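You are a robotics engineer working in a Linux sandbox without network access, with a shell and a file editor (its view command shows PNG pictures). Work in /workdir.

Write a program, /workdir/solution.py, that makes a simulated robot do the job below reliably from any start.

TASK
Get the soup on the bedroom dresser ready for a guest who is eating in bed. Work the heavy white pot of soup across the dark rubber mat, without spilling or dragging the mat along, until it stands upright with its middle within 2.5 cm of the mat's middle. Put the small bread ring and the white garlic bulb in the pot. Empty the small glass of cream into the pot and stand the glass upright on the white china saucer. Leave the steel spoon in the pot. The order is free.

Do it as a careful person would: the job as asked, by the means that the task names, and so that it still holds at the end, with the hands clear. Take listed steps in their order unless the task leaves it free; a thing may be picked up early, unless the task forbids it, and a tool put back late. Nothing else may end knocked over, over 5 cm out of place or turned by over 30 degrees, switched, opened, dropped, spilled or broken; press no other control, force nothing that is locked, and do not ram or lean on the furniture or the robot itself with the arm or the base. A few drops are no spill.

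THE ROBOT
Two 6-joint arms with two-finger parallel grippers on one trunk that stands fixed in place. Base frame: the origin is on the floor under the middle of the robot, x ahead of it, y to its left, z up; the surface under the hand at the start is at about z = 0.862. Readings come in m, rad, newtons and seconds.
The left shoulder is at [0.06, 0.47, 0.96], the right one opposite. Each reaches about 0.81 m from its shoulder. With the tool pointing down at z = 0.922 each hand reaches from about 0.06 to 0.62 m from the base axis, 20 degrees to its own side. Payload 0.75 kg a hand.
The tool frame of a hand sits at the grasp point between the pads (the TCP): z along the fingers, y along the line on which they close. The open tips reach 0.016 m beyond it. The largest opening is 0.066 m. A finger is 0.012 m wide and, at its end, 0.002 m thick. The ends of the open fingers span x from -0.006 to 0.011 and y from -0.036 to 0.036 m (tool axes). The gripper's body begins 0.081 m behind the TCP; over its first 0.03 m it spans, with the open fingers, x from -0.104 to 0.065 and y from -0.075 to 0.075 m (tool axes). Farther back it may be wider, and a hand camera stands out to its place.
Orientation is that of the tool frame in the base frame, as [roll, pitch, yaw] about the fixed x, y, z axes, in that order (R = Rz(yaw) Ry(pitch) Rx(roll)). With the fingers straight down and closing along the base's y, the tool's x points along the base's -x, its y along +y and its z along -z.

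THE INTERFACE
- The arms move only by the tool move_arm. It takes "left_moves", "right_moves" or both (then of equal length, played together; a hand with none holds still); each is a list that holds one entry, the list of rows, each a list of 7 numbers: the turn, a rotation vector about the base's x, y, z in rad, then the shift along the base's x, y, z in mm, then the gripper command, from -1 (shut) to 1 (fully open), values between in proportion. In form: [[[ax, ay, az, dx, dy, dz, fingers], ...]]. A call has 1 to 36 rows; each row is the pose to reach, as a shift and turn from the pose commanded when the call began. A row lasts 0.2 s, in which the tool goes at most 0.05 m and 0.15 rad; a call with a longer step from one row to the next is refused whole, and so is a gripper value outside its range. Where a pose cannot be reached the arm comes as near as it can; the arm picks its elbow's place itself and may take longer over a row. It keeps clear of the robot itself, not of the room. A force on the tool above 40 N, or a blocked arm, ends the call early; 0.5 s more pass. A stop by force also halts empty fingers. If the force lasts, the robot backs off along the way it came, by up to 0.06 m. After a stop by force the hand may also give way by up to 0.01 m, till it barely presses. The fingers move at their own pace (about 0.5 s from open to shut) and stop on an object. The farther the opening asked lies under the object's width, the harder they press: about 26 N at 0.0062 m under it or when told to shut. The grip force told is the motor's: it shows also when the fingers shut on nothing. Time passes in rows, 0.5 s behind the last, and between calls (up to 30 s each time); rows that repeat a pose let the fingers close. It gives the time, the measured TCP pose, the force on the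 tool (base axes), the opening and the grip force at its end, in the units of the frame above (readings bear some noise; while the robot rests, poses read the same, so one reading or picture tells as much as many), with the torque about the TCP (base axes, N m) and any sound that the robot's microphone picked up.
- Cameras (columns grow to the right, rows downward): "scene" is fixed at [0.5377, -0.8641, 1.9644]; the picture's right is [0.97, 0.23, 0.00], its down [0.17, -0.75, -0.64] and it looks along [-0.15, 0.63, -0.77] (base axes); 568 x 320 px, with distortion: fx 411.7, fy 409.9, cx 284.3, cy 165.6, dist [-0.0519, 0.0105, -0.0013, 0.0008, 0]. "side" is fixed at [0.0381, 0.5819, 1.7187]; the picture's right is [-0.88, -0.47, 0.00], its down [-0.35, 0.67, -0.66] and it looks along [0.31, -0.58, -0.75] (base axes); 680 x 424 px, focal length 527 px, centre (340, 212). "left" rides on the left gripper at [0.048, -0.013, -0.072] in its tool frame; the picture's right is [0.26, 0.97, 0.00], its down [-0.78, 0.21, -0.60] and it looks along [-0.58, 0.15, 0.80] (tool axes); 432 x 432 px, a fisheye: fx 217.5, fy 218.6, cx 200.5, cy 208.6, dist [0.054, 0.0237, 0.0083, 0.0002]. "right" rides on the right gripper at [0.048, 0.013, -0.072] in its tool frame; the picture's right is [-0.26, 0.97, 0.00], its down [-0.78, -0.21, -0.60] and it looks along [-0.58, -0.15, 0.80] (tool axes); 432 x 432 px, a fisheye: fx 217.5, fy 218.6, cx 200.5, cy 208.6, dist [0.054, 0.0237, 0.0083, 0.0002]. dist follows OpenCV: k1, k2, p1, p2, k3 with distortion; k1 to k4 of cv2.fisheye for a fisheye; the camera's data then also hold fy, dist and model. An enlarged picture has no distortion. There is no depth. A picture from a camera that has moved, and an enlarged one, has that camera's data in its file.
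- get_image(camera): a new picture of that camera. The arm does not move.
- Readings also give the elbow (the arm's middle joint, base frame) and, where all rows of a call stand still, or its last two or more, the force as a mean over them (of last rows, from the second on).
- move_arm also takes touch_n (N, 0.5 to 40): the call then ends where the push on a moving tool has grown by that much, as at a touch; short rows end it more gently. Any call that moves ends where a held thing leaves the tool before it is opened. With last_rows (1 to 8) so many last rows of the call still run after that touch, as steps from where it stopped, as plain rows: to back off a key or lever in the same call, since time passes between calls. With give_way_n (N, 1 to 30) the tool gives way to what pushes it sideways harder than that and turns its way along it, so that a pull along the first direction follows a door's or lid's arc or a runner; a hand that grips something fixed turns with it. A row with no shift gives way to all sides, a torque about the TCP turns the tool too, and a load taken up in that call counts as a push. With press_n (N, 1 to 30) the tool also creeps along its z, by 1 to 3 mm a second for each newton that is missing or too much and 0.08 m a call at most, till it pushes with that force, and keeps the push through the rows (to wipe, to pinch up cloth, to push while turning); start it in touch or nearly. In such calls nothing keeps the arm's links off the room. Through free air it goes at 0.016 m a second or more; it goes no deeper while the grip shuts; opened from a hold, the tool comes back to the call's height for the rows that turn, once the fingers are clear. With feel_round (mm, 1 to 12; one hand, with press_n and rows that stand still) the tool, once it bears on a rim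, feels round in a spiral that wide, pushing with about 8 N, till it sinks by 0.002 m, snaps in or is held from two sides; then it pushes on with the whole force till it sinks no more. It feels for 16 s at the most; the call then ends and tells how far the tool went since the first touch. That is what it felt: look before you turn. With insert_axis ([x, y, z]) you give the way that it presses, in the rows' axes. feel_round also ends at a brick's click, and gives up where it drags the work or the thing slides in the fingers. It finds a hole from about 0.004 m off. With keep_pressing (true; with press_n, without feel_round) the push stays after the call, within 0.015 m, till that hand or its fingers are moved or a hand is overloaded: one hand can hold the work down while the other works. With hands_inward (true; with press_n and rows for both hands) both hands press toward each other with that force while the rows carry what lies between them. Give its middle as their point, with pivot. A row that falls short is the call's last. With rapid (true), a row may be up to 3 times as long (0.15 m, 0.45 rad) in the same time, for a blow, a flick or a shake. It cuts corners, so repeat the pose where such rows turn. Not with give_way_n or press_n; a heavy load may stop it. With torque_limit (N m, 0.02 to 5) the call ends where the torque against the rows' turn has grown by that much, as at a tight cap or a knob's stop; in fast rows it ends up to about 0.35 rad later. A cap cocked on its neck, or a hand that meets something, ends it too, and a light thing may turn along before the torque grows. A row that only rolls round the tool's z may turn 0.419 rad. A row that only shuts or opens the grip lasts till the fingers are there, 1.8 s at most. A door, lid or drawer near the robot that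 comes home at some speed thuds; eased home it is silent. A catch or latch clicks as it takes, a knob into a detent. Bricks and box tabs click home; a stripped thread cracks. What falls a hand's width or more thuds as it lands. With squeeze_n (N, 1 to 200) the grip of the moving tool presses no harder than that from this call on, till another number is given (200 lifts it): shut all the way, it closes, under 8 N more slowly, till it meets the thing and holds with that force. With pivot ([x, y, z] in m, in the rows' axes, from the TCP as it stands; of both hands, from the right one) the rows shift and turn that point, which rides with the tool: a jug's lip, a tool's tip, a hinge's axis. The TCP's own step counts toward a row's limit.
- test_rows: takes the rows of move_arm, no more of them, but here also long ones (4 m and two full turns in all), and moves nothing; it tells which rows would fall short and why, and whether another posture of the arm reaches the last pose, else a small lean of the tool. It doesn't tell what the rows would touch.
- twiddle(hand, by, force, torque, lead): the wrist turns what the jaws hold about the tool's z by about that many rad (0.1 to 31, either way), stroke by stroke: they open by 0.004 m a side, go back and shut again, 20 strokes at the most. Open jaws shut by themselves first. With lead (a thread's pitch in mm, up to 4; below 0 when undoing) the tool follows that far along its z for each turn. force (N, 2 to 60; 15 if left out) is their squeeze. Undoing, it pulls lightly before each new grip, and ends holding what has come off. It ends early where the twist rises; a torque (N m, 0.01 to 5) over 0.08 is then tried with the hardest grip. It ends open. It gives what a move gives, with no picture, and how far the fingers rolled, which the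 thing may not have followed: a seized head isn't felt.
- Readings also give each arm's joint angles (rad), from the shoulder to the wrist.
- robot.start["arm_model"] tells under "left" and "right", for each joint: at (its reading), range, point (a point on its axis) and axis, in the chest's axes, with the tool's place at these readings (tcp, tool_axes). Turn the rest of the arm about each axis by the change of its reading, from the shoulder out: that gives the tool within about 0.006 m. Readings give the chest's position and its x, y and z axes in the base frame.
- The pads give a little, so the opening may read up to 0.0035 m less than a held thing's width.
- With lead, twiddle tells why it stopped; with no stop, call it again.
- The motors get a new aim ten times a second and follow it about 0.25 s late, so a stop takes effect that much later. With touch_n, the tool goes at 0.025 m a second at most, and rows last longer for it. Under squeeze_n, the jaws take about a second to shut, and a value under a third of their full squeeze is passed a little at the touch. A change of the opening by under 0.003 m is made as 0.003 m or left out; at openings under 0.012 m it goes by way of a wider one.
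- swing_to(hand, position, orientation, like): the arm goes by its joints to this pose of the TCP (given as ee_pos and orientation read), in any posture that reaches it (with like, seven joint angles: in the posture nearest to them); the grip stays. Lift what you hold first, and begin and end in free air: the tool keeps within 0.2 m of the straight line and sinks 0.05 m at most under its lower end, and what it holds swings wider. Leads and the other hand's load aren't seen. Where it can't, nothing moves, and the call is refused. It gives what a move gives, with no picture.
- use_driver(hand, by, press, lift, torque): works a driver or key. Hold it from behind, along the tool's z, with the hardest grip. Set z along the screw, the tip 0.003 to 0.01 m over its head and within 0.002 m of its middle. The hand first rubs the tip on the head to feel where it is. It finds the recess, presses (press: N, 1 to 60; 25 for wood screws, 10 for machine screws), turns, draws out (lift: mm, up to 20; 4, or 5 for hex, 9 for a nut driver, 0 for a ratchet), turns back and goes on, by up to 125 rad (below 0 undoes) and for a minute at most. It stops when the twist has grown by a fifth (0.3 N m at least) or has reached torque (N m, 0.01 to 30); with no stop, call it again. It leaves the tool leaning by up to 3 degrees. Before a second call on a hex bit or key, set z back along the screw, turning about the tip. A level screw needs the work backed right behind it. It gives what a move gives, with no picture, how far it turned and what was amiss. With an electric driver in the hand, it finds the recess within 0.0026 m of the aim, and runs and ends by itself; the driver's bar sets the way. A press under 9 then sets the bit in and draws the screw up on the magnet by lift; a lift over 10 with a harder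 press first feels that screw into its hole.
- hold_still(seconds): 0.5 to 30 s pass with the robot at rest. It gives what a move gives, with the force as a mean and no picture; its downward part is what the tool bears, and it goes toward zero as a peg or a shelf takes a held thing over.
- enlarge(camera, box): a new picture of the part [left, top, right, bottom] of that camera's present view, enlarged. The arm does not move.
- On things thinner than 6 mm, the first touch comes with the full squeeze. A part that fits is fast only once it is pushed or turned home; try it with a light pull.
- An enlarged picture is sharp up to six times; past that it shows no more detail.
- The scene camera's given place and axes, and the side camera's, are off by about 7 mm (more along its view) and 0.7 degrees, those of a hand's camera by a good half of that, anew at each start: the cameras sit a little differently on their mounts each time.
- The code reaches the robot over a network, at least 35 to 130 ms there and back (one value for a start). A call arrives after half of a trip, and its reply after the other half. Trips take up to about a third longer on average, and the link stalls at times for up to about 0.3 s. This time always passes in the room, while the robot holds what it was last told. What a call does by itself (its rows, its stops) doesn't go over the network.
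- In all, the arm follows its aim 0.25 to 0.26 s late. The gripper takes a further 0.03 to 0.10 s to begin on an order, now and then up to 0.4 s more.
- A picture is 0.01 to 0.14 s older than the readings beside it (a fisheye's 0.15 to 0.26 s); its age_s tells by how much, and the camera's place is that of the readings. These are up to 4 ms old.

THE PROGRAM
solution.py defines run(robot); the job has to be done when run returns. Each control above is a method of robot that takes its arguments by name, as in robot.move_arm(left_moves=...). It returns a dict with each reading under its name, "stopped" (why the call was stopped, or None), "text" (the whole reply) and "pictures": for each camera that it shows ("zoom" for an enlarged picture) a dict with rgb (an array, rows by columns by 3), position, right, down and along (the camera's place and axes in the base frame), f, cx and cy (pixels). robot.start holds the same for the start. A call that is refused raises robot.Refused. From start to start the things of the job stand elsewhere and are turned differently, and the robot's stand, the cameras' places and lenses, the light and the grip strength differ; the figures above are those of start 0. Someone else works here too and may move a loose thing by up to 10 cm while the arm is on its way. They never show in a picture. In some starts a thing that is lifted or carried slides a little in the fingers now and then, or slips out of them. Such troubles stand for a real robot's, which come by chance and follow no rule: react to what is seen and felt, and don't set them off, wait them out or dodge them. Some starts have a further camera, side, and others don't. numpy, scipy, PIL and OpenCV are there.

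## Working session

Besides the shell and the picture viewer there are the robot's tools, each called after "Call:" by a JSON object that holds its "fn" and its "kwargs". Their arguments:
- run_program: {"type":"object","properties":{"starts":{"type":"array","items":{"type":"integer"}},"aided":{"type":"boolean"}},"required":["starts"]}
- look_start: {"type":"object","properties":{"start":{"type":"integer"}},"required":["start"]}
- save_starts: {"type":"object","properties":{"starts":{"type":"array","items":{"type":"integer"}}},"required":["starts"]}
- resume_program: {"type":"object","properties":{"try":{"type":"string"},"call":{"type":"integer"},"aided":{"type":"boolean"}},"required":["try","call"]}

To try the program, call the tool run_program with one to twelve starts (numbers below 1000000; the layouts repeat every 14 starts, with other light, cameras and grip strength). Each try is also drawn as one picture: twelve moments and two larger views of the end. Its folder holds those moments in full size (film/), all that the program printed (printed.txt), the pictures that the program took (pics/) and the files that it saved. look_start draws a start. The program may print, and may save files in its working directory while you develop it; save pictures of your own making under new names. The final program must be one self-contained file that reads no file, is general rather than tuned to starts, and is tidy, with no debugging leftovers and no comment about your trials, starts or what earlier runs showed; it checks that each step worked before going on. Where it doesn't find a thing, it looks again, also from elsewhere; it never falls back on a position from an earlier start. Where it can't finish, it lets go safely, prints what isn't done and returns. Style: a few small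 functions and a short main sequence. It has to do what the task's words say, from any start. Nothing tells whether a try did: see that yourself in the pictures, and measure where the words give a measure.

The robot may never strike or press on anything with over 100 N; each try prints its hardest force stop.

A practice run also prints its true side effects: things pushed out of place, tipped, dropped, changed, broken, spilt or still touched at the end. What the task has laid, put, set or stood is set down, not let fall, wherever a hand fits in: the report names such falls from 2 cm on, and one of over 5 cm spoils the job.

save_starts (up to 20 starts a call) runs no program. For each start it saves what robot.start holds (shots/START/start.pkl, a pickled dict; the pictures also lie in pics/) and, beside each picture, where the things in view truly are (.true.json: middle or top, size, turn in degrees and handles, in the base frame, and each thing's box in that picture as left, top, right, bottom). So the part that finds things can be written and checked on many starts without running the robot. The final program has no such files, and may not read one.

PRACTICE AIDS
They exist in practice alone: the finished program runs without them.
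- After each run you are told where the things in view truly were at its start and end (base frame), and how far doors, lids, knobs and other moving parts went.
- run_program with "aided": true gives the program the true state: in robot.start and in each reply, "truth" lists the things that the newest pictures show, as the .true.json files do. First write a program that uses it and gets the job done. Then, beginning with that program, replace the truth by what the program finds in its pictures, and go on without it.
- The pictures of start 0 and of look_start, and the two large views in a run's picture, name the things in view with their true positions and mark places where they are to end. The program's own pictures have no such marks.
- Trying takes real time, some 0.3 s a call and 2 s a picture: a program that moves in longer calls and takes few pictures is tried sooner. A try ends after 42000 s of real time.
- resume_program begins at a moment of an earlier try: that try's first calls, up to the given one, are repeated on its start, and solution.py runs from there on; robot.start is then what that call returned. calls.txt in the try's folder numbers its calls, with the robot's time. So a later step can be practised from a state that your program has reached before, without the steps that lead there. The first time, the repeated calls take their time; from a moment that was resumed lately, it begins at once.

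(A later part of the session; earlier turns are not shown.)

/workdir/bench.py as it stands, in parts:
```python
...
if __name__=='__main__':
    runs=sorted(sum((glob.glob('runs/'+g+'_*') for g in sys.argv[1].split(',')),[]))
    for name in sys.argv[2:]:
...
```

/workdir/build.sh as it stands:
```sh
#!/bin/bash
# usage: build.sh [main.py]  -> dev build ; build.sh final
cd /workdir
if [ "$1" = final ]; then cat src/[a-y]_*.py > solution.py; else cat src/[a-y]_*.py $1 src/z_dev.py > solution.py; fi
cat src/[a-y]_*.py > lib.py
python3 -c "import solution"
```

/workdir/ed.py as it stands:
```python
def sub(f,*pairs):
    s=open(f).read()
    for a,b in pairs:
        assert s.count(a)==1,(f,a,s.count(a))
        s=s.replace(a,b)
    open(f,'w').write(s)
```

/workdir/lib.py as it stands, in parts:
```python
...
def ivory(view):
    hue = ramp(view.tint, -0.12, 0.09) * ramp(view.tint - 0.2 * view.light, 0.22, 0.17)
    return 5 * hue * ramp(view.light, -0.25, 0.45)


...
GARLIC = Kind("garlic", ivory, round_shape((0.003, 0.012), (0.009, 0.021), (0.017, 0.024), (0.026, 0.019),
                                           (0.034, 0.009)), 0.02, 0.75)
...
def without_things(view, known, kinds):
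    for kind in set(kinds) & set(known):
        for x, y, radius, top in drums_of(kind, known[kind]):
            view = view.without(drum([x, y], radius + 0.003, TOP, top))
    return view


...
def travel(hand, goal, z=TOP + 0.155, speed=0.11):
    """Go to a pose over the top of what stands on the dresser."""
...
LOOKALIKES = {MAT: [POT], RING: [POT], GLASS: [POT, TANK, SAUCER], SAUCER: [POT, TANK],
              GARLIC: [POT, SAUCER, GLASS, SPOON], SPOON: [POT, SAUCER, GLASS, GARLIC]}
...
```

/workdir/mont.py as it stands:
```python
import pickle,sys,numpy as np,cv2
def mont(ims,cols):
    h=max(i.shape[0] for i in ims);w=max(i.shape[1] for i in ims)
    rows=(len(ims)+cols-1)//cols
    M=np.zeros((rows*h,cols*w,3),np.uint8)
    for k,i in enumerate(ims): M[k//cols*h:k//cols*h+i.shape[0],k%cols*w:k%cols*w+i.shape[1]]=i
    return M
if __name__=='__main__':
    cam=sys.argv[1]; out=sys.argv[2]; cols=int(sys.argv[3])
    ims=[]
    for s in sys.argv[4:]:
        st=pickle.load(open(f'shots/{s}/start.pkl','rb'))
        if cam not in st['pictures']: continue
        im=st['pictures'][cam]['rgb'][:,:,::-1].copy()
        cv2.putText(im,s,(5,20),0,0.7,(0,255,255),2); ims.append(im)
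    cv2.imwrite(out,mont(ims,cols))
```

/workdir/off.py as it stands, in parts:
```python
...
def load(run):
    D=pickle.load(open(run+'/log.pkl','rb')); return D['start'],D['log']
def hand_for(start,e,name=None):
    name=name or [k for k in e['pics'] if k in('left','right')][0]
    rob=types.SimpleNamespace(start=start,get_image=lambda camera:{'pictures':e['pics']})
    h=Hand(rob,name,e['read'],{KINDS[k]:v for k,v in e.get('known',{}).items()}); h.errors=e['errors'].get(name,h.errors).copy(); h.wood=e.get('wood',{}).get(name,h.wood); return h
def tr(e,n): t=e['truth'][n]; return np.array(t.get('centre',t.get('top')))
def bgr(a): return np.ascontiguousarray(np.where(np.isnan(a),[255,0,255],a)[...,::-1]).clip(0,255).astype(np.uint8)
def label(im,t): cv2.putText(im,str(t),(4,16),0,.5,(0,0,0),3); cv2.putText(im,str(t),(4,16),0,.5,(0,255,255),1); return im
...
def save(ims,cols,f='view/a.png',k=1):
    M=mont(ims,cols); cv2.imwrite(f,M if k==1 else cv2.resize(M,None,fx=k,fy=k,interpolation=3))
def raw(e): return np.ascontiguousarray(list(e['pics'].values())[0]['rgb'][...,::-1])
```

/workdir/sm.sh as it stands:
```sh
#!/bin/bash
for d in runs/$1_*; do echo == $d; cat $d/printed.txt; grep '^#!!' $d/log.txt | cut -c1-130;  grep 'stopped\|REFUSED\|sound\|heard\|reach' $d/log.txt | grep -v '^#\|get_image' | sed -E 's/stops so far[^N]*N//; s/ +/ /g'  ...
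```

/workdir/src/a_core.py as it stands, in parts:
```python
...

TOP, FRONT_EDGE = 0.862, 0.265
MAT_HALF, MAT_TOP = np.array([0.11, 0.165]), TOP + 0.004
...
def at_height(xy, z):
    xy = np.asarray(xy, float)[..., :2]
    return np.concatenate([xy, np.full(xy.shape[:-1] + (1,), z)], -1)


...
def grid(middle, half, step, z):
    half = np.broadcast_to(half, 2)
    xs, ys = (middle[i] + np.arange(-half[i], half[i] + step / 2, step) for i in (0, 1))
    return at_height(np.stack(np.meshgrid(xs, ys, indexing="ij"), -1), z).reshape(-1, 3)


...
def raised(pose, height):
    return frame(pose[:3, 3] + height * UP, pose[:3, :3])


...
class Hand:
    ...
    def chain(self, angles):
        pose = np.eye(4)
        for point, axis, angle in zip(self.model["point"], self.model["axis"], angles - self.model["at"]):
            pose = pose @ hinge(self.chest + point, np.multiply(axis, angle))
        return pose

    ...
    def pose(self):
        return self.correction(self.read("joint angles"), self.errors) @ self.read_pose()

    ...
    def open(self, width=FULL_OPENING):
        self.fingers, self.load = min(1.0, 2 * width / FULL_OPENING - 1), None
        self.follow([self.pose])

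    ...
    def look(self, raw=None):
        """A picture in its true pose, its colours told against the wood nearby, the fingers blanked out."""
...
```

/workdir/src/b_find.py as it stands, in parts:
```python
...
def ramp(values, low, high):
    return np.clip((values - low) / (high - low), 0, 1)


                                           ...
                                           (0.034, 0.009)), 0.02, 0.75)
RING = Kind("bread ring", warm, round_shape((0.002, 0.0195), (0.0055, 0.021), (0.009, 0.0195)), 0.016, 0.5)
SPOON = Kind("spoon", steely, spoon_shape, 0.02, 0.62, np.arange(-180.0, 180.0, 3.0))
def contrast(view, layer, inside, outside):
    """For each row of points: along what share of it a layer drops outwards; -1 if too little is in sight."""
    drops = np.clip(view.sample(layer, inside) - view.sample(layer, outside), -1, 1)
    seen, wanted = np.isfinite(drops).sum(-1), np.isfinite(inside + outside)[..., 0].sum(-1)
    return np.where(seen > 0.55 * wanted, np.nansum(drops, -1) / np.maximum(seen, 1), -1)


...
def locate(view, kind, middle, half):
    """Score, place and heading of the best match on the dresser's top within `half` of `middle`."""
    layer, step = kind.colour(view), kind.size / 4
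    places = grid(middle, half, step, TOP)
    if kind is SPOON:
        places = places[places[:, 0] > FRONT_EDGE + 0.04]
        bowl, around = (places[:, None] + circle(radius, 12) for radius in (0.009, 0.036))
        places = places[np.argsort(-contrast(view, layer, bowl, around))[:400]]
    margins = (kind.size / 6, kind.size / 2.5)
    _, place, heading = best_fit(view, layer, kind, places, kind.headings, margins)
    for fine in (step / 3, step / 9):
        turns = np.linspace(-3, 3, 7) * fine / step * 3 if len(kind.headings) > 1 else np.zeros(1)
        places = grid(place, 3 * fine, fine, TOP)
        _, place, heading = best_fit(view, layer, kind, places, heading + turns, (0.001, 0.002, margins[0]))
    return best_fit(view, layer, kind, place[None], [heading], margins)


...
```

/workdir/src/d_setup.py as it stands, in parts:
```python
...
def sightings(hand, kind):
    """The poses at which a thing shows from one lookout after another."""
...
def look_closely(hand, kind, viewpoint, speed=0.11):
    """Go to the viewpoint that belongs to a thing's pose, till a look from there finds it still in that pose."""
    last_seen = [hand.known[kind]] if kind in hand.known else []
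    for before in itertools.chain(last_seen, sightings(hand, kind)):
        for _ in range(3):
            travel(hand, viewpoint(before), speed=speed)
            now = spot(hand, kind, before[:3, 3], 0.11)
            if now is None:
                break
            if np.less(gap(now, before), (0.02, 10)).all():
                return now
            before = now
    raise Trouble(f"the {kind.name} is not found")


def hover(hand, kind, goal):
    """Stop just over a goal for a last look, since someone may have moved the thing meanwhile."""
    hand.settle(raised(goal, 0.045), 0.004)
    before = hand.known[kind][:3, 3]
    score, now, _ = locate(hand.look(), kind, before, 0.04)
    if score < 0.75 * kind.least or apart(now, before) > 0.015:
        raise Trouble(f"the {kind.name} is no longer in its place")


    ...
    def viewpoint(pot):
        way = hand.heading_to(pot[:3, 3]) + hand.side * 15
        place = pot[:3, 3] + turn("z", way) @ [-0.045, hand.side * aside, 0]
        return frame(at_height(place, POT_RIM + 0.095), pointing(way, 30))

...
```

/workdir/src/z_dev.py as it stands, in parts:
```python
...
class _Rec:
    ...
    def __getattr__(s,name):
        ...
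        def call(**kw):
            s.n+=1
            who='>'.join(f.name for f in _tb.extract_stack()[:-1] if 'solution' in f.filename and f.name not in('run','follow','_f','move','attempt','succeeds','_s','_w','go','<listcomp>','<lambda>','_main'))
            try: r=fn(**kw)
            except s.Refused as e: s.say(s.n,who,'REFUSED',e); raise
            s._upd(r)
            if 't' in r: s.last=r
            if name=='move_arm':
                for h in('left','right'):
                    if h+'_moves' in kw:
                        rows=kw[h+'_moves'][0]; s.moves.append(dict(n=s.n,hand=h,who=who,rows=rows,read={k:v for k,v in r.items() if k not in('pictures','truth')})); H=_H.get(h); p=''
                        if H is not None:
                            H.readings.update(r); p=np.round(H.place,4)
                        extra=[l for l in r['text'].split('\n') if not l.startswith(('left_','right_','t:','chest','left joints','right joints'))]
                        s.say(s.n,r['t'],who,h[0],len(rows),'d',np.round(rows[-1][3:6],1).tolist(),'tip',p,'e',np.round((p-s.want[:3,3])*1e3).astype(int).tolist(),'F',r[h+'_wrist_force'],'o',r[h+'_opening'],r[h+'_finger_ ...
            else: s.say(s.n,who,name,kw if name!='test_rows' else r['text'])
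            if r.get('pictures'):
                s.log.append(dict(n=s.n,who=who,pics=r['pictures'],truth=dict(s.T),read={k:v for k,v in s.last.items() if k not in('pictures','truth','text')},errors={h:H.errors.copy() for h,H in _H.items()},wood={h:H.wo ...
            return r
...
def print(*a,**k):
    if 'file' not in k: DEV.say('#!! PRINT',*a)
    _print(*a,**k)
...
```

```bash
cd /workdir && ls runs/*/log.pkl | wc -l; python3 bench.py 009,010,012,013,014 2>/dev/null; sed -i "s/runs=sorted(sum((glob.glob('runs\/'+g+'_\*') for g in sys.argv\[1\].split(',')),\[\]))/runs=sorted(f[:-8] for g in sys.argv[1].split(',') for f in glob.glob('runs\/'+g+'_*\/log.pkl'))/" bench.py; grep -n 'runs=' bench.py; python3 - <<'E'
from ed import sub
sub('src/b_find.py',('''along what share of it a layer drops outwards; -1 if too little is in sight."""''','''along what share of it a layer drops outwards; less if little is in sight."""'''),
('''    return np.where(seen > 0.55 * wanted, np.nansum(drops, -1) / np.maximum(seen, 1), -1)''',
'''    return np.nansum(drops, -1) / np.maximum(seen, 1) * ramp(seen / np.maximum(wanted, 1), 0.3, 0.55)'''))
sub('src/d_setup.py',('''    """Go to the viewpoint that belongs to a thing's pose, till a look from there finds it still in that pose."""''',
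'''    """Go to the viewpoint that belongs to a thing's pose, till a look from there finds it still in that pose.

    If it does not show, seek it from afar and come back to a higher viewpoint."""'''),
('for before in itertools.chain(last_seen, sightings(hand, kind)):','for misses, before in enumerate(itertools.chain(last_seen, sightings(hand, kind))):'),
('travel(hand, viewpoint(before), speed=speed)','travel(hand, raised(viewpoint(before), 0.025 * misses), speed=speed)'),
('score < 0.75 * kind.least','score < 0.5 * kind.least'))
sub('src/z_dev.py',("pics=r['pictures'],truth","pics={c:{**p,'rgb':cv2.imencode('.webp',p['rgb'],[cv2.IMWRITE_WEBP_QUALITY,101])[1]} for c,p in r['pictures'].items()},truth"))
sub('off.py',("D=pickle.load(open(run+'/log.pkl','rb')); return","""D=pickle.load(open(run+'/log.pkl','rb'))
    for e in D['log']:
        for p in e['pics'].values():
            if p['rgb'].ndim<3: p['rgb']=cv2.imdecode(p['rgb'],1)
    return"""))
E
./build.sh p0.py; python3 -c "
import cv2,numpy as np
a=cv2.imread('start0/pics/000_left.png'); b=cv2.imencode('.webp',a,[cv2.IMWRITE_WEBP_QUALITY,101])[1]; print(b.shape,(cv2.imdecode(b,1)==a).all())"
timeout 550 python3 bench.py 009,010,012,013,014 glass saucer 'bread ring' garlic pot | cut -c1-260
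```

```text
43
20:    runs=sorted(f[:-8] for g in sys.argv[1].split(',') for f in glob.glob('runs/'+g+'_*/log.pkl'))
(174414,) True
glass lookout 18 unseen 0 true [0.8  0.83 0.84 0.85 0.88] false [0.4  0.47 0.51] err mean [ 5.6 -3.9] sd [3.6 2.4]
   low [('009_start5', 36, 0.8), ('009_start5', 34, 0.82), ('009_start9', 34, 0.83), ('009_start6', 34, 0.84), ('009_start5', 35, 0.84)]
   false [('009_start2', 34, 0.51, 0.37, 0.01), ('009_start5', 34, 0.5, 0.38, 0.0), ('009_start6', 34, 0.46, 0.37, 0.0), ('009_start12', 34, 0.45, 0.36, 0.0)]
glass close 59 unseen 0 true [0.4  0.71 0.79 0.83 0.94] false [0.23 0.34 0.37] err mean [ 5.3 -1.3] sd [5.2 4.2]
   low [('013_start23', 47, 0.4), ('014_start35', 40, 0.64), ('013_start22', 47, 0.69), ('009_start2', 40, 0.69), ('013_start19', 47, 0.69)]
   false [('014_start35', 36, 0.37, 0.24, 0.18), ('014_start33', 43, 0.36, 0.27, 0.14), ('014_start33', 41, 0.35, 0.26, 0.14), ('009_start2', 40, 0.35, 0.25, 0.13)]
saucer lookout 18 unseen 0 true [0.7  0.71 0.72 0.74 0.79] false [0.19 0.39 0.39] err mean [ 6.6 -4.9] sd [6.7 2.3]
   low [('009_start3', 35, 0.7), ('009_start2', 34, 0.7), ('009_start3', 34, 0.71), ('009_start3', 36, 0.71), ('009_start2', 35, 0.72)]
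   false [('009_start3', 34, 0.39, 0.42, 0.03), ('009_start9', 34, 0.39, 0.41, 0.03), ('009_start2', 34, 0.39, 0.41, -0.02), ('009_start5', 34, 0.38, 0.42, -0.02)]
saucer close 76 unseen 0 true [0.47 0.6  0.65 0.71 0.9 ] false [0.13 0.26 0.43] err mean [8.9 0.4] sd [6.7 5.5]
   low [('013_start22', 67, 0.47), ('014_start35', 70, 0.49), ('013_start19', 69, 0.53), ('014_start33', 66, 0.55), ('014_start34', 70, 0.57)]
   false [('013_start22', 67, 0.43, 0.76, 0.25), ('012_start25', 64, 0.34, 0.64, 0.2), ('014_start33', 66, 0.34, 0.59, 0.13), ('012_start18', 78, 0.33, 0.76, 0.3)]
bread ring lookout 128 unseen 7 true [0.08 0.82 0.86 0.88 0.98] false [0.   0.38 0.43] err mean [ 5. -1.] sd [4.9 3.6]
   low [('009_start5', 83, 0.08), ('010_start16', 132, 0.22), ('010_start16', 133, 0.23), ('010_start16', 150, 0.68), ('010_start16', 149, 0.7)]
   false [('014_start28', 156, 0.43, 0.43, -0.05), ('013_start23', 144, 0.43, 0.42, -0.06), ('010_start27', 149, 0.42, 0.44, -0.05), ('014_start31', 145, 0.41, 0.43, -0.06)]
bread ring close 86 unseen 2 true [0.15 0.72 0.85 0.9  1.  ] false [0.   0.05 0.93] err mean [ 4.3 -1.4] sd [6.2 5. ]
   low [('010_start16', 86, 0.15), ('014_start33', 187, 0.38), ('014_start33', 204, 0.39), ('014_start33', 194, 0.52), ('014_start33', 201, 0.54)]
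   false [('012_start24', 174, 0.93, 0.33, -0.28), ('012_start25', 179, 0.14, 0.43, -0.31), ('010_start25', 80, 0.13, 0.43, -0.31), ('012_start25', 175, 0.11, 0.43, -0.31)]
garlic lookout 126 unseen 2 true [0.07 0.9  0.93 0.96 1.  ] false [0.48 0.75 0.85] err mean [ 2.5 -1.8] sd [5.5 3.8]
   low [('009_start5', 79, 0.07), ('009_start5', 81, 0.82), ('009_start9', 87, 0.86), ('009_start6', 79, 0.87), ('009_start9', 85, 0.88)]
   false [('013_start19', 144, 0.85, 0.37, -0.09), ('014_start35', 148, 0.84, 0.36, -0.1), ('014_start33', 142, 0.83, 0.37, -0.09), ('014_start30', 150, 0.81, 0.37, -0.09)]
garlic close 58 unseen 0 true [0.76 0.88 0.9  0.95 1.  ] false [0.4  0.55 0.6 ] err mean [ 3.1 -1.5] sd [5.7 4.1]
   low [('013_start23', 233, 0.76), ('014_start32', 203, 0.81), ('013_start19', 219, 0.83), ('014_start33', 246, 0.86), ('013_start23', 202, 0.87)]
   false [('014_start33', 85, 0.6, 0.25, -0.37), ('010_start26', 188, 0.59, 0.36, -0.25), ('009_start12', 246, 0.56, 0.36, -0.25), ('012_start18', 194, 0.56, 0.37, -0.24)]
pot close 316 unseen 0 true [0.14 0.76 0.81 0.86 1.  ] false [0.   0.   0.33] err mean [8.9 2.4] sd [5.3 4.9]
   low [('013_start23', 135, 0.14), ('010_start24', 287, 0.39), ('010_start21', 250, 0.39), ('010_start16', 241, 0.44), ('009_start6', 306, 0.48)]
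   false [('013_start22', 182, 0.33, 0.54, -0.01), ('013_start19', 182, 0.32, 0.53, -0.08), ('014_start32', 183, 0.28, 0.51, 0.02), ('012_start18', 176, 0.27, 0.53, -0.03)]
```

```bash
cd /workdir && python3 - <<'E'
from ed import sub
sub('src/b_find.py',('(0.009, 0.0195)), 0.016, 0.5)','(0.009, 0.0195)), 0.016, 0.35)'),
('''    places = grid(middle, half, step, TOP)
    if kind is SPOON:''','''    places = grid(middle, half, step, TOP)
    places = places[places[:, 0] < BACK_EDGE - kind.size / 2]
    if kind is SPOON:'''))
sub('src/a_core.py',('TOP, FRONT_EDGE = 0.862, 0.265','TOP, FRONT_EDGE, BACK_EDGE = 0.862, 0.265, 0.735'))
E
./build.sh p0.py; python3 -c "import solution"
```

```text
(no output)
```

Call:
{"fn": "run_program", "kwargs": {"starts": [29,36,37,38,39,40,41], "aided": true}}

```text
start 29: the program ran to its end; ended at 405 s after 277 calls; force stops 0; side effects: none; picture: runs/015_start29/film.png
truly, at the start (base frame, m): small enamel pot middle [0.42, 0.03, 0.908], turned 0.0 degrees; bar mat middle [0.42, -0.05, 0.864], turned -90.0 degrees; hard bread ring middle [0.294, -0.285, 0.867], turned -76.0 degrees; small pot top [0.42, 0.03, 0.87], turned 0.0 degrees; garlic middle [0.39, -0.379, 0.882], turned 88.0 degrees; small glass middle [0.375, 0.161, 0.89], turned 97.0 degrees; saucer top [0.497, 0.2, 0.866], turned 9.0 degrees; soup spoon middle [0.591, -0.067, 0.866], turned -90.0 degrees; humidifier dial middle [0.375, 0.42, 0.906], turned to 0.0 degrees (shut 0.0, open 90.0); air humidifier middle [0.494, 0.4, 1.009], turned -90.0 degrees; lid middle [0.6, 0.55, 1.055], turned -90.0 degrees; desk fan vanes middle [0.531, -0.71, 1.082], turned to 0.0 degrees (shut 0.0, open 180.0); phone charging pad middle [0.528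, -0.5, 0.867], turned -90.0 degrees; bottle of soft water middle [0.6, 0.55, 0.961], turned -90.0 degrees; desk fan speed dial middle [0.515, -0.71, 0.909], turned to 0.0 degrees (shut 0.0, open 120.0); battery charger middle [0.525, -0.3, 0.877], turned -90.0 degrees
truly, at the end (base frame, m): small enamel pot middle [0.413, -0.046, 0.908], turned 0.0 degrees; bar mat middle [0.42, -0.051, 0.864], turned -90.0 degrees; hard bread ring middle [0.411, -0.08, 0.89], turned -30.0 degrees; small pot top [0.413, -0.046, 0.87], turned 0.0 degrees; garlic middle [0.414, -0.017, 0.89], turned 153.0 degrees; small glass middle [0.496, 0.203, 0.894], turned 130.0 degrees; saucer top [0.497, 0.2, 0.866], turned 9.0 degrees; soup spoon middle [0.397, -0.053, 0.918], turned -73.0 degrees; air humidifier middle [0.494, 0.4, 1.009], turned -90.0 degrees; battery charger middle [0.525, -0.3, 0.877], turned -90.0 degrees; lid middle [0.6, 0.55, 1.055], turned -90.0 degrees; saucer middle [0.497, 0.2, 0.872], turned 9.0 degrees; radio volume knob middle [0.599, -0.299, 1.445], turned to 0.0 degrees (shut 0.0, open 270.0); phone charging pad middle [0.528, -0.5, 0.867], turned -90.0 degrees
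truly, parts that move: humidifier dial turns from 0 (shut) to 90 (open) degrees: 0 at the start, 0 to 0 on the way, 0 at the end; desk fan vanes turns from 0 (shut) to 180 (open) degrees: 0 at the start, 0 to 0 on the way, 0 at the end; desk fan speed dial turns from 0 (shut) to 120 (open) degrees: 0 at the start, 0 to 0 on the way, 0 at the end; radio volume knob turns from 0 (shut) to 270 (open) degrees: 0 at the start, 0 to 0 on the way, 0 at the end; battery charger left spring contact slides from 0 (shut) to 4 (open) mm: -0 at the start, -0 to -0 on the way, -0 at the end; battery charger middle spring contact slides from 0 (shut) to 4 (open) mm: -0 at the start, -0 to -0 on the way, -0 at the end; battery charger right spring contact slides from 0 (shut) to 4 (open) mm: -0 at the start, -0 to -0 on the way, -0 at the end; left dresser top drawer slides from 0 (shut) to 300 (open) mm: 0 at the start, 0 to 0 on the way, 0 at the end

start 36: the program ran to its end; ended at 437 s after 295 calls; force stops 0; side effects: none; picture: runs/015_start36/film.png
truly, at the start (base frame, m): small enamel pot middle [0.42, -0.02, 0.908], turned 0.0 degrees; bar mat middle [0.42, -0.1, 0.864], turned -90.0 degrees; hard bread ring middle [0.37, -0.339, 0.867], turned 24.0 degrees; small pot top [0.42, -0.02, 0.87], turned 0.0 degrees; garlic middle [0.409, -0.418, 0.882], turned 39.0 degrees; small glass middle [0.391, 0.146, 0.89], turned -146.0 degrees; saucer top [0.648, 0.147, 0.866], turned -104.0 degrees; soup spoon middle [0.591, -0.117, 0.866], turned -90.0 degrees; humidifier dial middle [0.375, 0.37, 0.906], turned to 0.0 degrees (shut 0.0, open 90.0); lid middle [0.6, 0.5, 1.055], turned -90.0 degrees; air humidifier middle [0.494, 0.35, 1.009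], turned -90.0 degrees; bottle of soft water middle [0.6, 0.5, 0.961], turned -90.0 degrees; radio volume knob middle [0.599, -0.349, 1.445], turned to 0.0 degrees (shut 0.0, open 270.0); battery charger middle [0.525, -0.35, 0.877], turned -90.0 degrees; radio tuning knob middle [0.599, -0.389, 1.445], turned to 0.0 degrees (shut 0.0, open 270.0)
truly, at the end (base frame, m): small enamel pot middle [0.417, -0.098, 0.908], turned 0.0 degrees; bar mat middle [0.42, -0.1, 0.864], turned -90.0 degrees; hard bread ring middle [0.414, -0.131, 0.89], turned 178.0 degrees; small pot top [0.417, -0.098, 0.87], turned 0.0 degrees; garlic middle [0.418, -0.059, 0.89], turned 86.0 degrees; small glass middle [0.619, 0.164, 0.894], turned -107.0 degrees; saucer top [0.648, 0.147, 0.866], turned -104.0 degrees; soup spoon middle [0.397, -0.109, 0.919], turned -73.0 degrees; humidifier dial middle [0.375, 0.37, 0.906], turned to 0.0 degrees (shut 0.0, open 90.0); air humidifier middle [0.494, 0.35, 1.009], turned -90.0 degrees; lid middle [0.6, 0.5, 1.055], turned -90.0 degrees; battery charger middle [0.525, -0.35, 0.877], turned -90.0 degrees; radio volume knob middle [0.599, -0.349, 1.445], turned to 0.0 degrees (shut 0.0, open 270.0); radio tuning knob middle [0.599, -0.389, 1.445], turned to 0.0 degrees (shut 0.0, open 270.0); bottle of soft water middle [0.6, 0.5, 0.961], turned -90.0 degrees
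truly, parts that move: humidifier dial turns from 0 (shut) to 90 (open) degrees: 0 at the start, 0 to 0 on the way, 0 at the end; radio volume knob turns from 0 (shut) to 270 (open) degrees: 0 at the start, 0 to 0 on the way, 0 at the end; radio tuning knob turns from 0 (shut) to 270 (open) degrees: 0 at the start, 0 to 0 on the way, 0 at the end; battery charger right spring contact slides from 0 (shut) to 4 (open) mm: -0 at the start, -0 to -0 on the way, -0 at the end; battery charger left spring contact slides from 0 (shut) to 4 (open) mm: -0 at the start, -0 to -0 on the way, -0 at the end; battery charger middle spring contact slides from 0 (shut) to 4 (open) mm: -0 at the start, -0 to -0 on the way, -0 at the end; left dresser top drawer slides from 0 (shut) to 300 (open) mm: 0 at the start, 0 to 0 on the way, 0 at the end; right dresser top drawer slides from 0 (shut) to 300 (open) mm: 0 at the start, 0 to 0 on the way, 0 at the end
lay_spoon_aside: the right hand was stopped in row 7 (right hand): the held thing left the tool; the commanded pose is now the measured one

start 37: the program ran to its end; ended at 420 s after 295 calls; force stops 0; side effects: none; picture: runs/015_start37/film.png
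truly, at the start (base frame, m): small enamel pot middle [0.42, 0.03, 0.908], turned 0.0 degrees; bar mat middle [0.42, -0.05, 0.864], turned -90.0 degrees; hard bread ring middle [0.295, -0.398, 0.867], turned 98.0 degrees; small pot top [0.42, 0.03, 0.87], turned 0.0 degrees; garlic middle [0.426, -0.309, 0.882], turned -172.0 degrees; small glass middle [0.394, 0.255, 0.89], turned 103.0 degrees; saucer top [0.565, 0.203, 0.866], turned -168.0 degrees; soup spoon middle [0.591, -0.067, 0.866], turned -90.0 degrees; humidifier dial middle [0.375, 0.42, 0.906], turned to 0.0 degrees (shut 0.0, open 90.0); air humidifier middle [0.494, 0.4, 1.009], turned -90.0 degrees; lid middle [0.6, 0.55, 1.055], turned -90.0 degrees; desk fan vanes middle [0.531, -0.71, 1.082], turned to 0.0 degrees (shut 0.0, open 180.0); phone charging pad middle [0.528, -0.5, 0.867], turned -90.0 degrees; bottle of soft water middle [0.6, 0.55, 0.961], turned -90.0 degrees; battery charger middle [0.525, -0.3, 0.877], turned -90.0 degrees; desk fan speed dial middle [0.515, -0.71, 0.909], turned to 0.0 degrees (shut 0.0, open 120.0)
truly, at the end (base frame, m): small enamel pot middle [0.418, -0.048, 0.908], turned 0.0 degrees; bar mat middle [0.42, -0.051, 0.864], turned -90.0 degrees; hard bread ring middle [0.404, -0.088, 0.89], turned -154.0 degrees; small pot top [0.418, -0.048, 0.87], turned 0.0 degrees; garlic middle [0.42, -0.023, 0.89], turned -114.0 degrees; small glass middle [0.572, 0.206, 0.894], turned 113.0 degrees; saucer top [0.565, 0.203, 0.866], turned -168.0 degrees; soup spoon middle [0.402, -0.057, 0.918], turned -73.0 degrees; humidifier dial middle [0.375, 0.42, 0.906], turned to 0.0 degrees (shut 0.0, open 90.0); air humidifier middle [0.494, 0.4, 1.009], turned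 -90.0 degrees; battery charger middle [0.525, -0.3, 0.877], turned -90.0 degrees; lid middle [0.6, 0.55, 1.055], turned -90.0 degrees; radio tuning knob middle [0.599, -0.339, 1.445], turned to 0.0 degrees (shut 0.0, open 270.0); radio volume knob middle [0.599, -0.299, 1.445], turned to 0.0 degrees (shut 0.0, open 270.0)
truly, parts that move: humidifier dial turns from 0 (shut) to 90 (open) degrees: 0 at the start, 0 to 0 on the way, 0 at the end; desk fan vanes turns from 0 (shut) to 180 (open) degrees: 0 at the start, 0 to 0 on the way, 0 at the end; desk fan speed dial turns from 0 (shut) to 120 (open) degrees: 0 at the start, 0 to 0 on the way, 0 at the end; radio volume knob turns from 0 (shut) to 270 (open) degrees: 0 at the start, 0 to 0 on the way, 0 at the end; battery charger middle spring contact slides from 0 (shut) to 4 (open) mm: -0 at the start, -0 to -0 on the way, -0 at the end; battery charger left spring contact slides from 0 (shut) to 4 (open) mm: -0 at the start, -0 to -0 on the way, -0 at the end; battery charger right spring contact slides from 0 (shut) to 4 (open) mm: -0 at the start, -0 to -0 on the way, -0 at the end; radio tuning knob turns from 0 (shut) to 270 (open) degrees: 0 at the start, 0 to 0 on the way, 0 at the end

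start 38: the program ran to its end; ended at 398 s after 277 calls; force stops 0; side effects: none; picture: runs/015_start38/film.png
truly, at the start (base frame, m): small enamel pot middle [0.42, 0.03, 0.908], turned 0.0 degrees; bar mat middle [0.42, -0.05, 0.864], turned -90.0 degrees; hard bread ring middle [0.31, -0.275, 0.867], turned 87.0 degrees; garlic middle [0.368, -0.403, 0.882], turned -133.0 degrees; small glass middle [0.358, 0.214, 0.89], turned -33.0 degrees; saucer top [0.587, 0.202, 0.866], turned 179.0 degrees; soup spoon middle [0.591, -0.068, 0.866], turned -90.0 degrees; humidifier dial middle [0.375, 0.42, 0.906], turned to 0.0 degrees (shut 0.0, open 90.0); air humidifier middle [0.494, 0.4, 1.009], turned -90.0 degrees; lid middle [0.6, 0.55, 1.055], turned -90.0 degrees; bottle of soft water middle [0.6, 0.55, 0.961], turned -90.0 degrees
truly, at the end (base frame, m): small enamel pot middle [0.419, -0.047, 0.908], turned 0.0 degrees; bar mat middle [0.42, -0.051, 0.864], turned -90.0 degrees; hard bread ring middle [0.434, -0.087, 0.89], turned 135.0 degrees; small pot top [0.419, -0.047, 0.87], turned 0.0 degrees; garlic middle [0.42, -0.024, 0.89], turned -70.0 degrees; small glass middle [0.586, 0.206, 0.894], turned -8.0 degrees; saucer top [0.587, 0.202, 0.866], turned 179.0 degrees; soup spoon middle [0.404, -0.054, 0.917], turned -75.0 degrees; humidifier dial middle [0.375, 0.42, 0.906], turned to 0.0 degrees (shut 0.0, open 90.0); air humidifier middle [0.494, 0.4, 1.009], turned -90.0 degrees; battery charger middle [0.525, -0.3, 0.877], turned -90.0 degrees; lid middle [0.6, 0.55, 1.055], turned -90.0 degrees; radio tuning knob middle [0.599, -0.339, 1.445], turned to 0.0 degrees (shut 0.0, open 270.0); radio volume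 knob middle [0.599, -0.299, 1.445], turned to 0.0 degrees (shut 0.0, open 270.0)
truly, parts that move: humidifier dial turns from 0 (shut) to 90 (open) degrees: 0 at the start, 0 to 0 on the way, 0 at the end; radio volume knob turns from 0 (shut) to 270 (open) degrees: 0 at the start, 0 to 0 on the way, 0 at the end; battery charger left spring contact slides from 0 (shut) to 4 (open) mm: -0 at the start, -0 to -0 on the way, -0 at the end; battery charger middle spring contact slides from 0 (shut) to 4 (open) mm: -0 at the start, -0 to -0 on the way, -0 at the end; battery charger right spring contact slides from 0 (shut) to 4 (open) mm: -0 at the start, -0 to -0 on the way, -0 at the end; radio tuning knob turns from 0 (shut) to 270 (open) degrees: 0 at the start, 0 to 0 on the way, 0 at the end; left dresser top drawer slides from 0 (shut) to 300 (open) mm: 0 at the start, 0 to 0 on the way, 0 at the end; right dresser top drawer slides from 0 (shut) to 300 (open) mm: 0 at the start, 0 to 0 on the way, 0 at the end

start 39: the program ran to its end; ended at 457 s after 320 calls; force stops 0; side effects: none; picture: runs/015_start39/film.png
truly, at the start (base frame, m): small enamel pot middle [0.42, 0.03, 0.908], turned 0.0 degrees; bar mat middle [0.42, -0.05, 0.864], turned -90.0 degrees; hard bread ring middle [0.406, -0.312, 0.867], turned -25.0 degrees; small pot top [0.42, 0.03, 0.87], turned 0.0 degrees; garlic middle [0.402, -0.408, 0.882], turned 171.0 degrees; small glass middle [0.354, 0.254, 0.89], turned 137.0 degrees; saucer top [0.546, 0.191, 0.866], turned 87.0 degrees; soup spoon middle [0.591, -0.067, 0.866], turned -90.0 degrees; humidifier dial middle [0.375, 0.42, 0.906], turned to 0.0 degrees (shut 0.0, open 90.0); air humidifier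 middle [0.494, 0.4, 1.009], turned -90.0 degrees; lid middle [0.6, 0.55, 1.055], turned -90.0 degrees; desk fan vanes middle [0.531, -0.71, 1.082], turned to 0.0 degrees (shut 0.0, open 180.0); phone charging pad middle [0.528, -0.5, 0.867], turned -90.0 degrees; bottle of soft water middle [0.6, 0.55, 0.961], turned -90.0 degrees; battery charger middle [0.525, -0.3, 0.877], turned -90.0 degrees; desk fan speed dial middle [0.515, -0.71, 0.909], turned to 0.0 degrees (shut 0.0, open 120.0)
truly, at the end (base frame, m): small enamel pot middle [0.418, -0.049, 0.908], turned -1.0 degrees; bar mat middle [0.42, -0.047, 0.864], turned -90.0 degrees; hard bread ring middle [0.402, -0.077, 0.891], turned -13.0 degrees; small pot top [0.418, -0.049, 0.87], turned -1.0 degrees; garlic middle [0.428, -0.013, 0.89], turned -105.0 degrees; small glass middle [0.55, 0.197, 0.894], turned 143.0 degrees; saucer top [0.546, 0.191, 0.866], turned 87.0 degrees; soup spoon middle [0.398, -0.061, 0.919], turned -77.0 degrees; humidifier dial middle [0.375, 0.42, 0.906], turned to 0.0 degrees (shut 0.0, open 90.0); air humidifier middle [0.494, 0.4, 1.009], turned -90.0 degrees; battery charger middle [0.525, -0.3, 0.877], turned -90.0 degrees; lid middle [0.6, 0.55, 1.055], turned -90.0 degrees; radio tuning knob middle [0.599, -0.339, 1.445], turned to 0.0 degrees (shut 0.0, open 270.0); radio volume knob middle [0.599, -0.299, 1.445], turned to 0.0 degrees (shut 0.0, open 270.0)
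truly, parts that move: humidifier dial turns from 0 (shut) to 90 (open) degrees: 0 at the start, 0 to 0 on the way, 0 at the end; desk fan vanes turns from 0 (shut) to 180 (open) degrees: 0 at the start, 0 to 0 on the way, 0 at the end; desk fan speed dial turns from 0 (shut) to 120 (open) degrees: 0 at the start, 0 to 0 on the way, 0 at the end; battery charger middle spring contact slides from 0 (shut) to 4 (open) mm: -0 at the start, -0 to -0 on the way, -0 at the end; radio volume knob turns from 0 (shut) to 270 (open) degrees: 0 at the start, 0 to 0 on the way, 0 at the end; battery charger left spring contact slides from 0 (shut) to 4 (open) mm: -0 at the start, -0 to -0 on the way, -0 at the end; battery charger right spring contact slides from 0 (shut) to 4 (open) mm: -0 at the start, -0 to -0 on the way, -0 at the end; left dresser top drawer slides from 0 (shut) to 300 (open) mm: 0 at the start, 0 to 0 on the way, 0 at the end
add_ring: the bread ring is not in the fingers

start 40: the program ran to its end; ended at 438 s after 307 calls; force stops 0; side effects: none; picture: runs/015_start40/film.png
truly, at the start (base frame, m): small enamel pot middle [0.42, 0.03, 0.908], turned 0.0 degrees; bar mat middle [0.42, -0.05, 0.864], turned -90.0 degrees; hard bread ring middle [0.319, -0.244, 0.867], turned -33.0 degrees; small pot top [0.42, 0.03, 0.87], turned 0.0 degrees; garlic middle [0.42, -0.247, 0.882], turned -156.0 degrees; small glass middle [0.319, 0.179, 0.89], turned 42.0 degrees; saucer top [0.558, 0.205, 0.866], turned -10.0 degrees; soup spoon middle [0.591, -0.067, 0.866], turned -90.0 degrees; desk fan vanes middle [0.531, -0.71, 1.082], turned to 0.0 degrees (shut 0.0, open 180.0); phone charging pad middle [0.528, -0.5, 0.867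], turned -90.0 degrees; battery charger middle [0.525, -0.3, 0.877], turned -90.0 degrees; desk fan speed dial middle [0.515, -0.71, 0.909], turned to 0.0 degrees (shut 0.0, open 120.0); desk fan middle [0.582, -0.71, 1.026], turned -90.0 degrees; humidifier dial middle [0.375, 0.42, 0.906], turned to 0.0 degrees (shut 0.0, open 90.0); phone charging pad plug middle [0.716, -0.5, 1.032], turned -90.0 degrees; radio tuning knob middle [0.599, -0.339, 1.445], turned to 0.0 degrees (shut 0.0, open 270.0)
truly, at the end (base frame, m): small enamel pot middle [0.417, -0.051, 0.908], turned 0.0 degrees; bar mat middle [0.42, -0.051, 0.864], turned -90.0 degrees; hard bread ring middle [0.414, -0.091, 0.89], turned -2.0 degrees; small pot top [0.417, -0.051, 0.87], turned 0.0 degrees; garlic middle [0.421, -0.026, 0.89], turned -102.0 degrees; small glass middle [0.563, 0.205, 0.894], turned 66.0 degrees; saucer top [0.558, 0.205, 0.866], turned -10.0 degrees; soup spoon middle [0.402, -0.062, 0.917], turned -74.0 degrees; humidifier dial middle [0.375, 0.42, 0.906], turned to 0.0 degrees (shut 0.0, open 90.0); air humidifier middle [0.494, 0.4, 1.009], turned -90.0 degrees; battery charger middle [0.525, -0.3, 0.877], turned -90.0 degrees; lid middle [0.6, 0.55, 1.055], turned -90.0 degrees; battery charger right spring contact middle [0.566, -0.319, 0.888], slid to -0.0 (shut 0.0, open 0.004); radio tuning knob middle [0.599, -0.339, 1.445], turned to 0.0 degrees (shut 0.0, open 270.0); battery charger middle spring contact middle [0.566, -0.3, 0.888], slid to -0.0 (shut 0.0, open 0.004); radio volume knob middle [0.599, -0.299, 1.445], turned to 0.0 degrees (shut 0.0, open 270.0)
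truly, parts that move: desk fan vanes turns from 0 (shut) to 180 (open) degrees: 0 at the start, 0 to 0 on the way, 0 at the end; desk fan speed dial turns from 0 (shut) to 120 (open) degrees: 0 at the start, 0 to 0 on the way, 0 at the end; humidifier dial turns from 0 (shut) to 90 (open) degrees: 0 at the start, 0 to 0 on the way, 0 at the end; radio tuning knob turns from 0 (shut) to 270 (open) degrees: 0 at the start, 0 to 0 on the way, 0 at the end; radio volume knob turns from 0 (shut) to 270 (open) degrees: 0 at the start, 0 to 0 on the way, 0 at the end; battery charger left spring contact slides from 0 (shut) to 4 (open) mm: -0 at the start, -0 to -0 on the way, -0 at the end; battery charger middle spring contact slides from 0 (shut) to 4 (open) mm: -0 at the start, -0 to -0 on the way, -0 at the end; battery charger right spring contact slides from 0 (shut) to 4 (open) mm: -0 at the start, -0 to -0 on the way, -0 at the end

start 41: the program ran to its end; ended at 475 s after 325 calls; force stops 0; side effects: none; picture: runs/015_start41/film.png
truly, at the start (base frame, m): small enamel pot middle [0.42, 0.03, 0.908], turned 0.0 degrees; bar mat middle [0.42, -0.05, 0.864], turned -90.0 degrees; hard bread ring middle [0.36, -0.271, 0.867], turned -157.0 degrees; small pot top [0.42, 0.03, 0.87], turned 0.0 degrees; garlic middle [0.404, -0.356, 0.882], turned 152.0 degrees; small glass middle [0.338, 0.162, 0.89], turned -65.0 degrees; saucer top [0.478, 0.2, 0.866], turned -1.0 degrees; soup spoon middle [0.591, -0.068, 0.866], turned -90.0 degrees; humidifier dial middle [0.375, 0.42, 0.906], turned to 0.0 degrees (shut 0.0, open 90.0); air humidifier middle [0.494, 0.4, 1.009], turned -90.0 degrees; lid middle [0.6, 0.55, 1.055],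 turned -90.0 degrees; bottle of soft water middle [0.6, 0.55, 0.961], turned -90.0 degrees
truly, at the end (base frame, m): small enamel pot middle [0.414, -0.053, 0.908], turned 0.0 degrees; bar mat middle [0.42, -0.051, 0.864], turned -90.0 degrees; hard bread ring middle [0.405, -0.089, 0.89], turned -147.0 degrees; small pot top [0.414, -0.053, 0.87], turned 0.0 degrees; garlic middle [0.414, -0.023, 0.89], turned -141.0 degrees; small glass middle [0.483, 0.202, 0.894], turned -42.0 degrees; saucer top [0.478, 0.2, 0.866], turned -1.0 degrees; soup spoon middle [0.401, -0.061, 0.916], turned -73.0 degrees; humidifier dial middle [0.375, 0.42, 0.906], turned to 0.0 degrees (shut 0.0, open 90.0); air humidifier middle [0.494, 0.4, 1.009], turned -90.0 degrees; battery charger middle [0.525, -0.3, 0.877], turned -90.0 degrees; saucer middle [0.478, 0.2, 0.872], turned -1.0 degrees; lid middle [0.6, 0.55, 1.055], turned -90.0 degrees; radio tuning knob middle [0.599, -0.339, 1.445], turned to 0.0 degrees (shut 0.0, open 270.0); radio volume knob middle [0.599, -0.299, 1.445], turned to 0.0 degrees (shut 0.0, open 270.0); phone charging pad middle [0.528, -0.5, 0.867], turned -90.0 degrees
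truly, parts that move: humidifier dial turns from 0 (shut) to 90 (open) degrees: 0 at the start, 0 to 0 on the way, 0 at the end; battery charger right spring contact slides from 0 (shut) to 4 (open) mm: -0 at the start, -0 to -0 on the way, -0 at the end; radio volume knob turns from 0 (shut) to 270 (open) degrees: 0 at the start, 0 to 0 on the way, 0 at the end; battery charger left spring contact slides from 0 (shut) to 4 (open) mm: -0 at the start, -0 to -0 on the way, -0 at the end; battery charger middle spring contact slides from 0 (shut) to 4 (open) mm: -0 at the start, -0 to -0 on the way, -0 at the end; left dresser top drawer slides from 0 (shut) to 300 (open) mm: 0 at the start, 0 to 0 on the way, 0 at the end; right dresser top drawer slides from 0 (shut) to 300 (open) mm: 0 at the start, 0 to 0 on the way, 0 at the end; radio tuning knob turns from 0 (shut) to 270 (open) degrees: 0 at the start, 0 to 0 on the way, 0 at the end
add_garlic: the garlic is not found
add_garlic: the garlic is not found
```

```bash
cd /workdir; ./sm.sh 015 | grep '^==\|^saucer' | cut -c1-300; python3 gr.py 015_start39; grep '# locate garlic' -B1 runs/015_start41/log.txt | grep -v '^--' | paste - - | sed -E "s/>spot>look>snap get_image \{'camera': 'right'\}//; s/ z 0.*//" | cut -c1-150; python3 - <<'E'
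from off import *
st,L=load('runs/015_start41'); ims=[]
E=[e for e in L if any(l[0]=='garlic' for l in e.get('loc',[]))]
for e in [E[1],E[2],E[3],E[-2]]:
    h=hand_for(st,e); v=h.look(); v=without_things(v,h.known,LOOKALIKES[GARLIC]); p=at_height(tr(e,'garlic'),TOP)
    im=raw(e).copy(); ims.append(label(im,e['n'])); ims.append(bgr(np.repeat(np.minimum(ivory(v),1)[...,None]*255,3,-1)))
save(ims[0::2]+ims[1::2],4,k=.75)
E
```

```text
== runs/015_start29
saucer 72 67 76 87; humidifier 50; pot 85 1.00 99 91 75 91 86 90 83 84 86 84 83 80 77; garlic 98 96 99; glass 97 81 63; spoon 94 83 85; bread 88 97 88; 
== runs/015_start36
saucer 65 48 63 58; humidifier 51; pot 99 71 1.00 91 75 95 97 92 83 86 86 82 87 76 81; garlic 89 96 98; glass 94 80 81; spoon 91 89 93 80 82; bread 87 95 85; 
== runs/015_start37
saucer 79 81 67 76; humidifier 49; pot 81 1.00 94 99 96 87 93 89 71 84 88 86 90 81 78; garlic 86 88 82; glass 88 78 72; spoon 98 78 87; bread 90 99 1.00; 
== runs/015_start38
saucer 76 63 77 88; humidifier 50; pot 99 1.00 95 70 67 96 98 97 87 91 83 79 89 81 80; garlic 89 94 93; glass 91 84 80; spoon 94 86 86; bread 89 98 85; 
== runs/015_start39
saucer 72 55 61 78; humidifier 62; pot 99 1.00 98 95 82 96 88 93 81 86 88 83 92 82 83; garlic 89 94 98; glass 84 80 82; spoon 96 86 83; bread 85 98 99 99 97 99; 
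== runs/015_start40
saucer 72 76 61 85; humidifier 55; pot 99 82 96 98 89 88 96 85 82 87 85 79 88 80 80; garlic 93 98 97; glass 84 83 80; spoon 95 85 85; bread 89 99 98; 
== runs/015_start41
saucer 71 75 80 89; humidifier 51; pot 82 73 95 91 79 90 87 88 80 92 83 77 88 80 79; garlic 84 69 85 58 49 58 72 57 70 52 65 65 81 66; glass 92 88 75; spoon 92 77 82; bread 86 96 96; 
015_start39 178 d ring truth-tip [-19.5  67.7] known-tip [0.2 0.9] z 2.2 lean 4 o 0.0 0.2 moved [-3.3 26.8] dz 0
015_start39 212 d ring truth-tip [-11.1  10.2] known-tip [0.2 2.8] z 2.0 lean 4 o 0.0388 8.8 moved [-0.6 -0.8] dz 27
015_start39 266 garlic truth-tip [-12.9   2.5] known-tip [ 0.4 -0.1] z 2.9 lean 4 o 0.0475 13.5 moved [-2.   0.3] dz 26
88 look_round>sightings	# locate garlic 0.84 [ 0.4178 -0.3544] 0.0 err [14.  2.]
207 add_garlic>take_food>look_closely	# locate garlic 0.69 [ 0.415 -0.355] 0.0 err [11.  1.]
210 add_garlic>take_food>look_closely>sightings	# locate garlic 0.85 [ 0.4172 -0.3561] 0.0 err [13. -0.]
214 add_garlic>take_food>look_closely	# locate garlic 0.58 [ 0.415  -0.3556] 0.0 err [11.  0.]
217 add_garlic>take_food>look_closely>sightings	# locate garlic 0.49 [0.4211 0.1344] 0.0 err [ 17. 490.]
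219 add_garlic>take_food>look_closely>sightings	# locate garlic 0.58 [ 0.4156 -0.3561] 0.0 err [12. -0.]
221 add_garlic>take_food>look_closely>sightings	# locate garlic 0.72 [ 0.4178 -0.3544] 0.0 err [14.  2.]
227 add_garlic>take_food>look_closely	# locate garlic 0.57 [ 0.4644 -0.4017] 0.0 err [ 60. -46.]
230 add_garlic>take_food>look_closely>sightings	# locate garlic 0.70 [ 0.4172 -0.355 ] 0.0 err [13.  1.]
232 add_garlic>take_food>look_closely>sightings	# locate garlic 0.52 [0.3917 0.1317] 0.0 err [-12. 488.]
234 add_garlic>take_food>look_closely>sightings	# locate garlic 0.65 [ 0.4161 -0.3561] 0.0 err [12. -0.]
236 add_garlic>take_food>look_closely>sightings	# locate garlic 0.65 [ 0.4178 -0.3556] 0.0 err [14.  0.]
242 add_garlic>take_food>look_closely	# locate garlic 0.81 [ 0.4144 -0.355 ] 0.0 err [10.  1.]
244 add_garlic>take_food>hover>look>snap get_image {'camera': 'right'}	# locate garlic 0.66 [ 0.4144 -0.355 ] 0.0 err [10.  1.]
```

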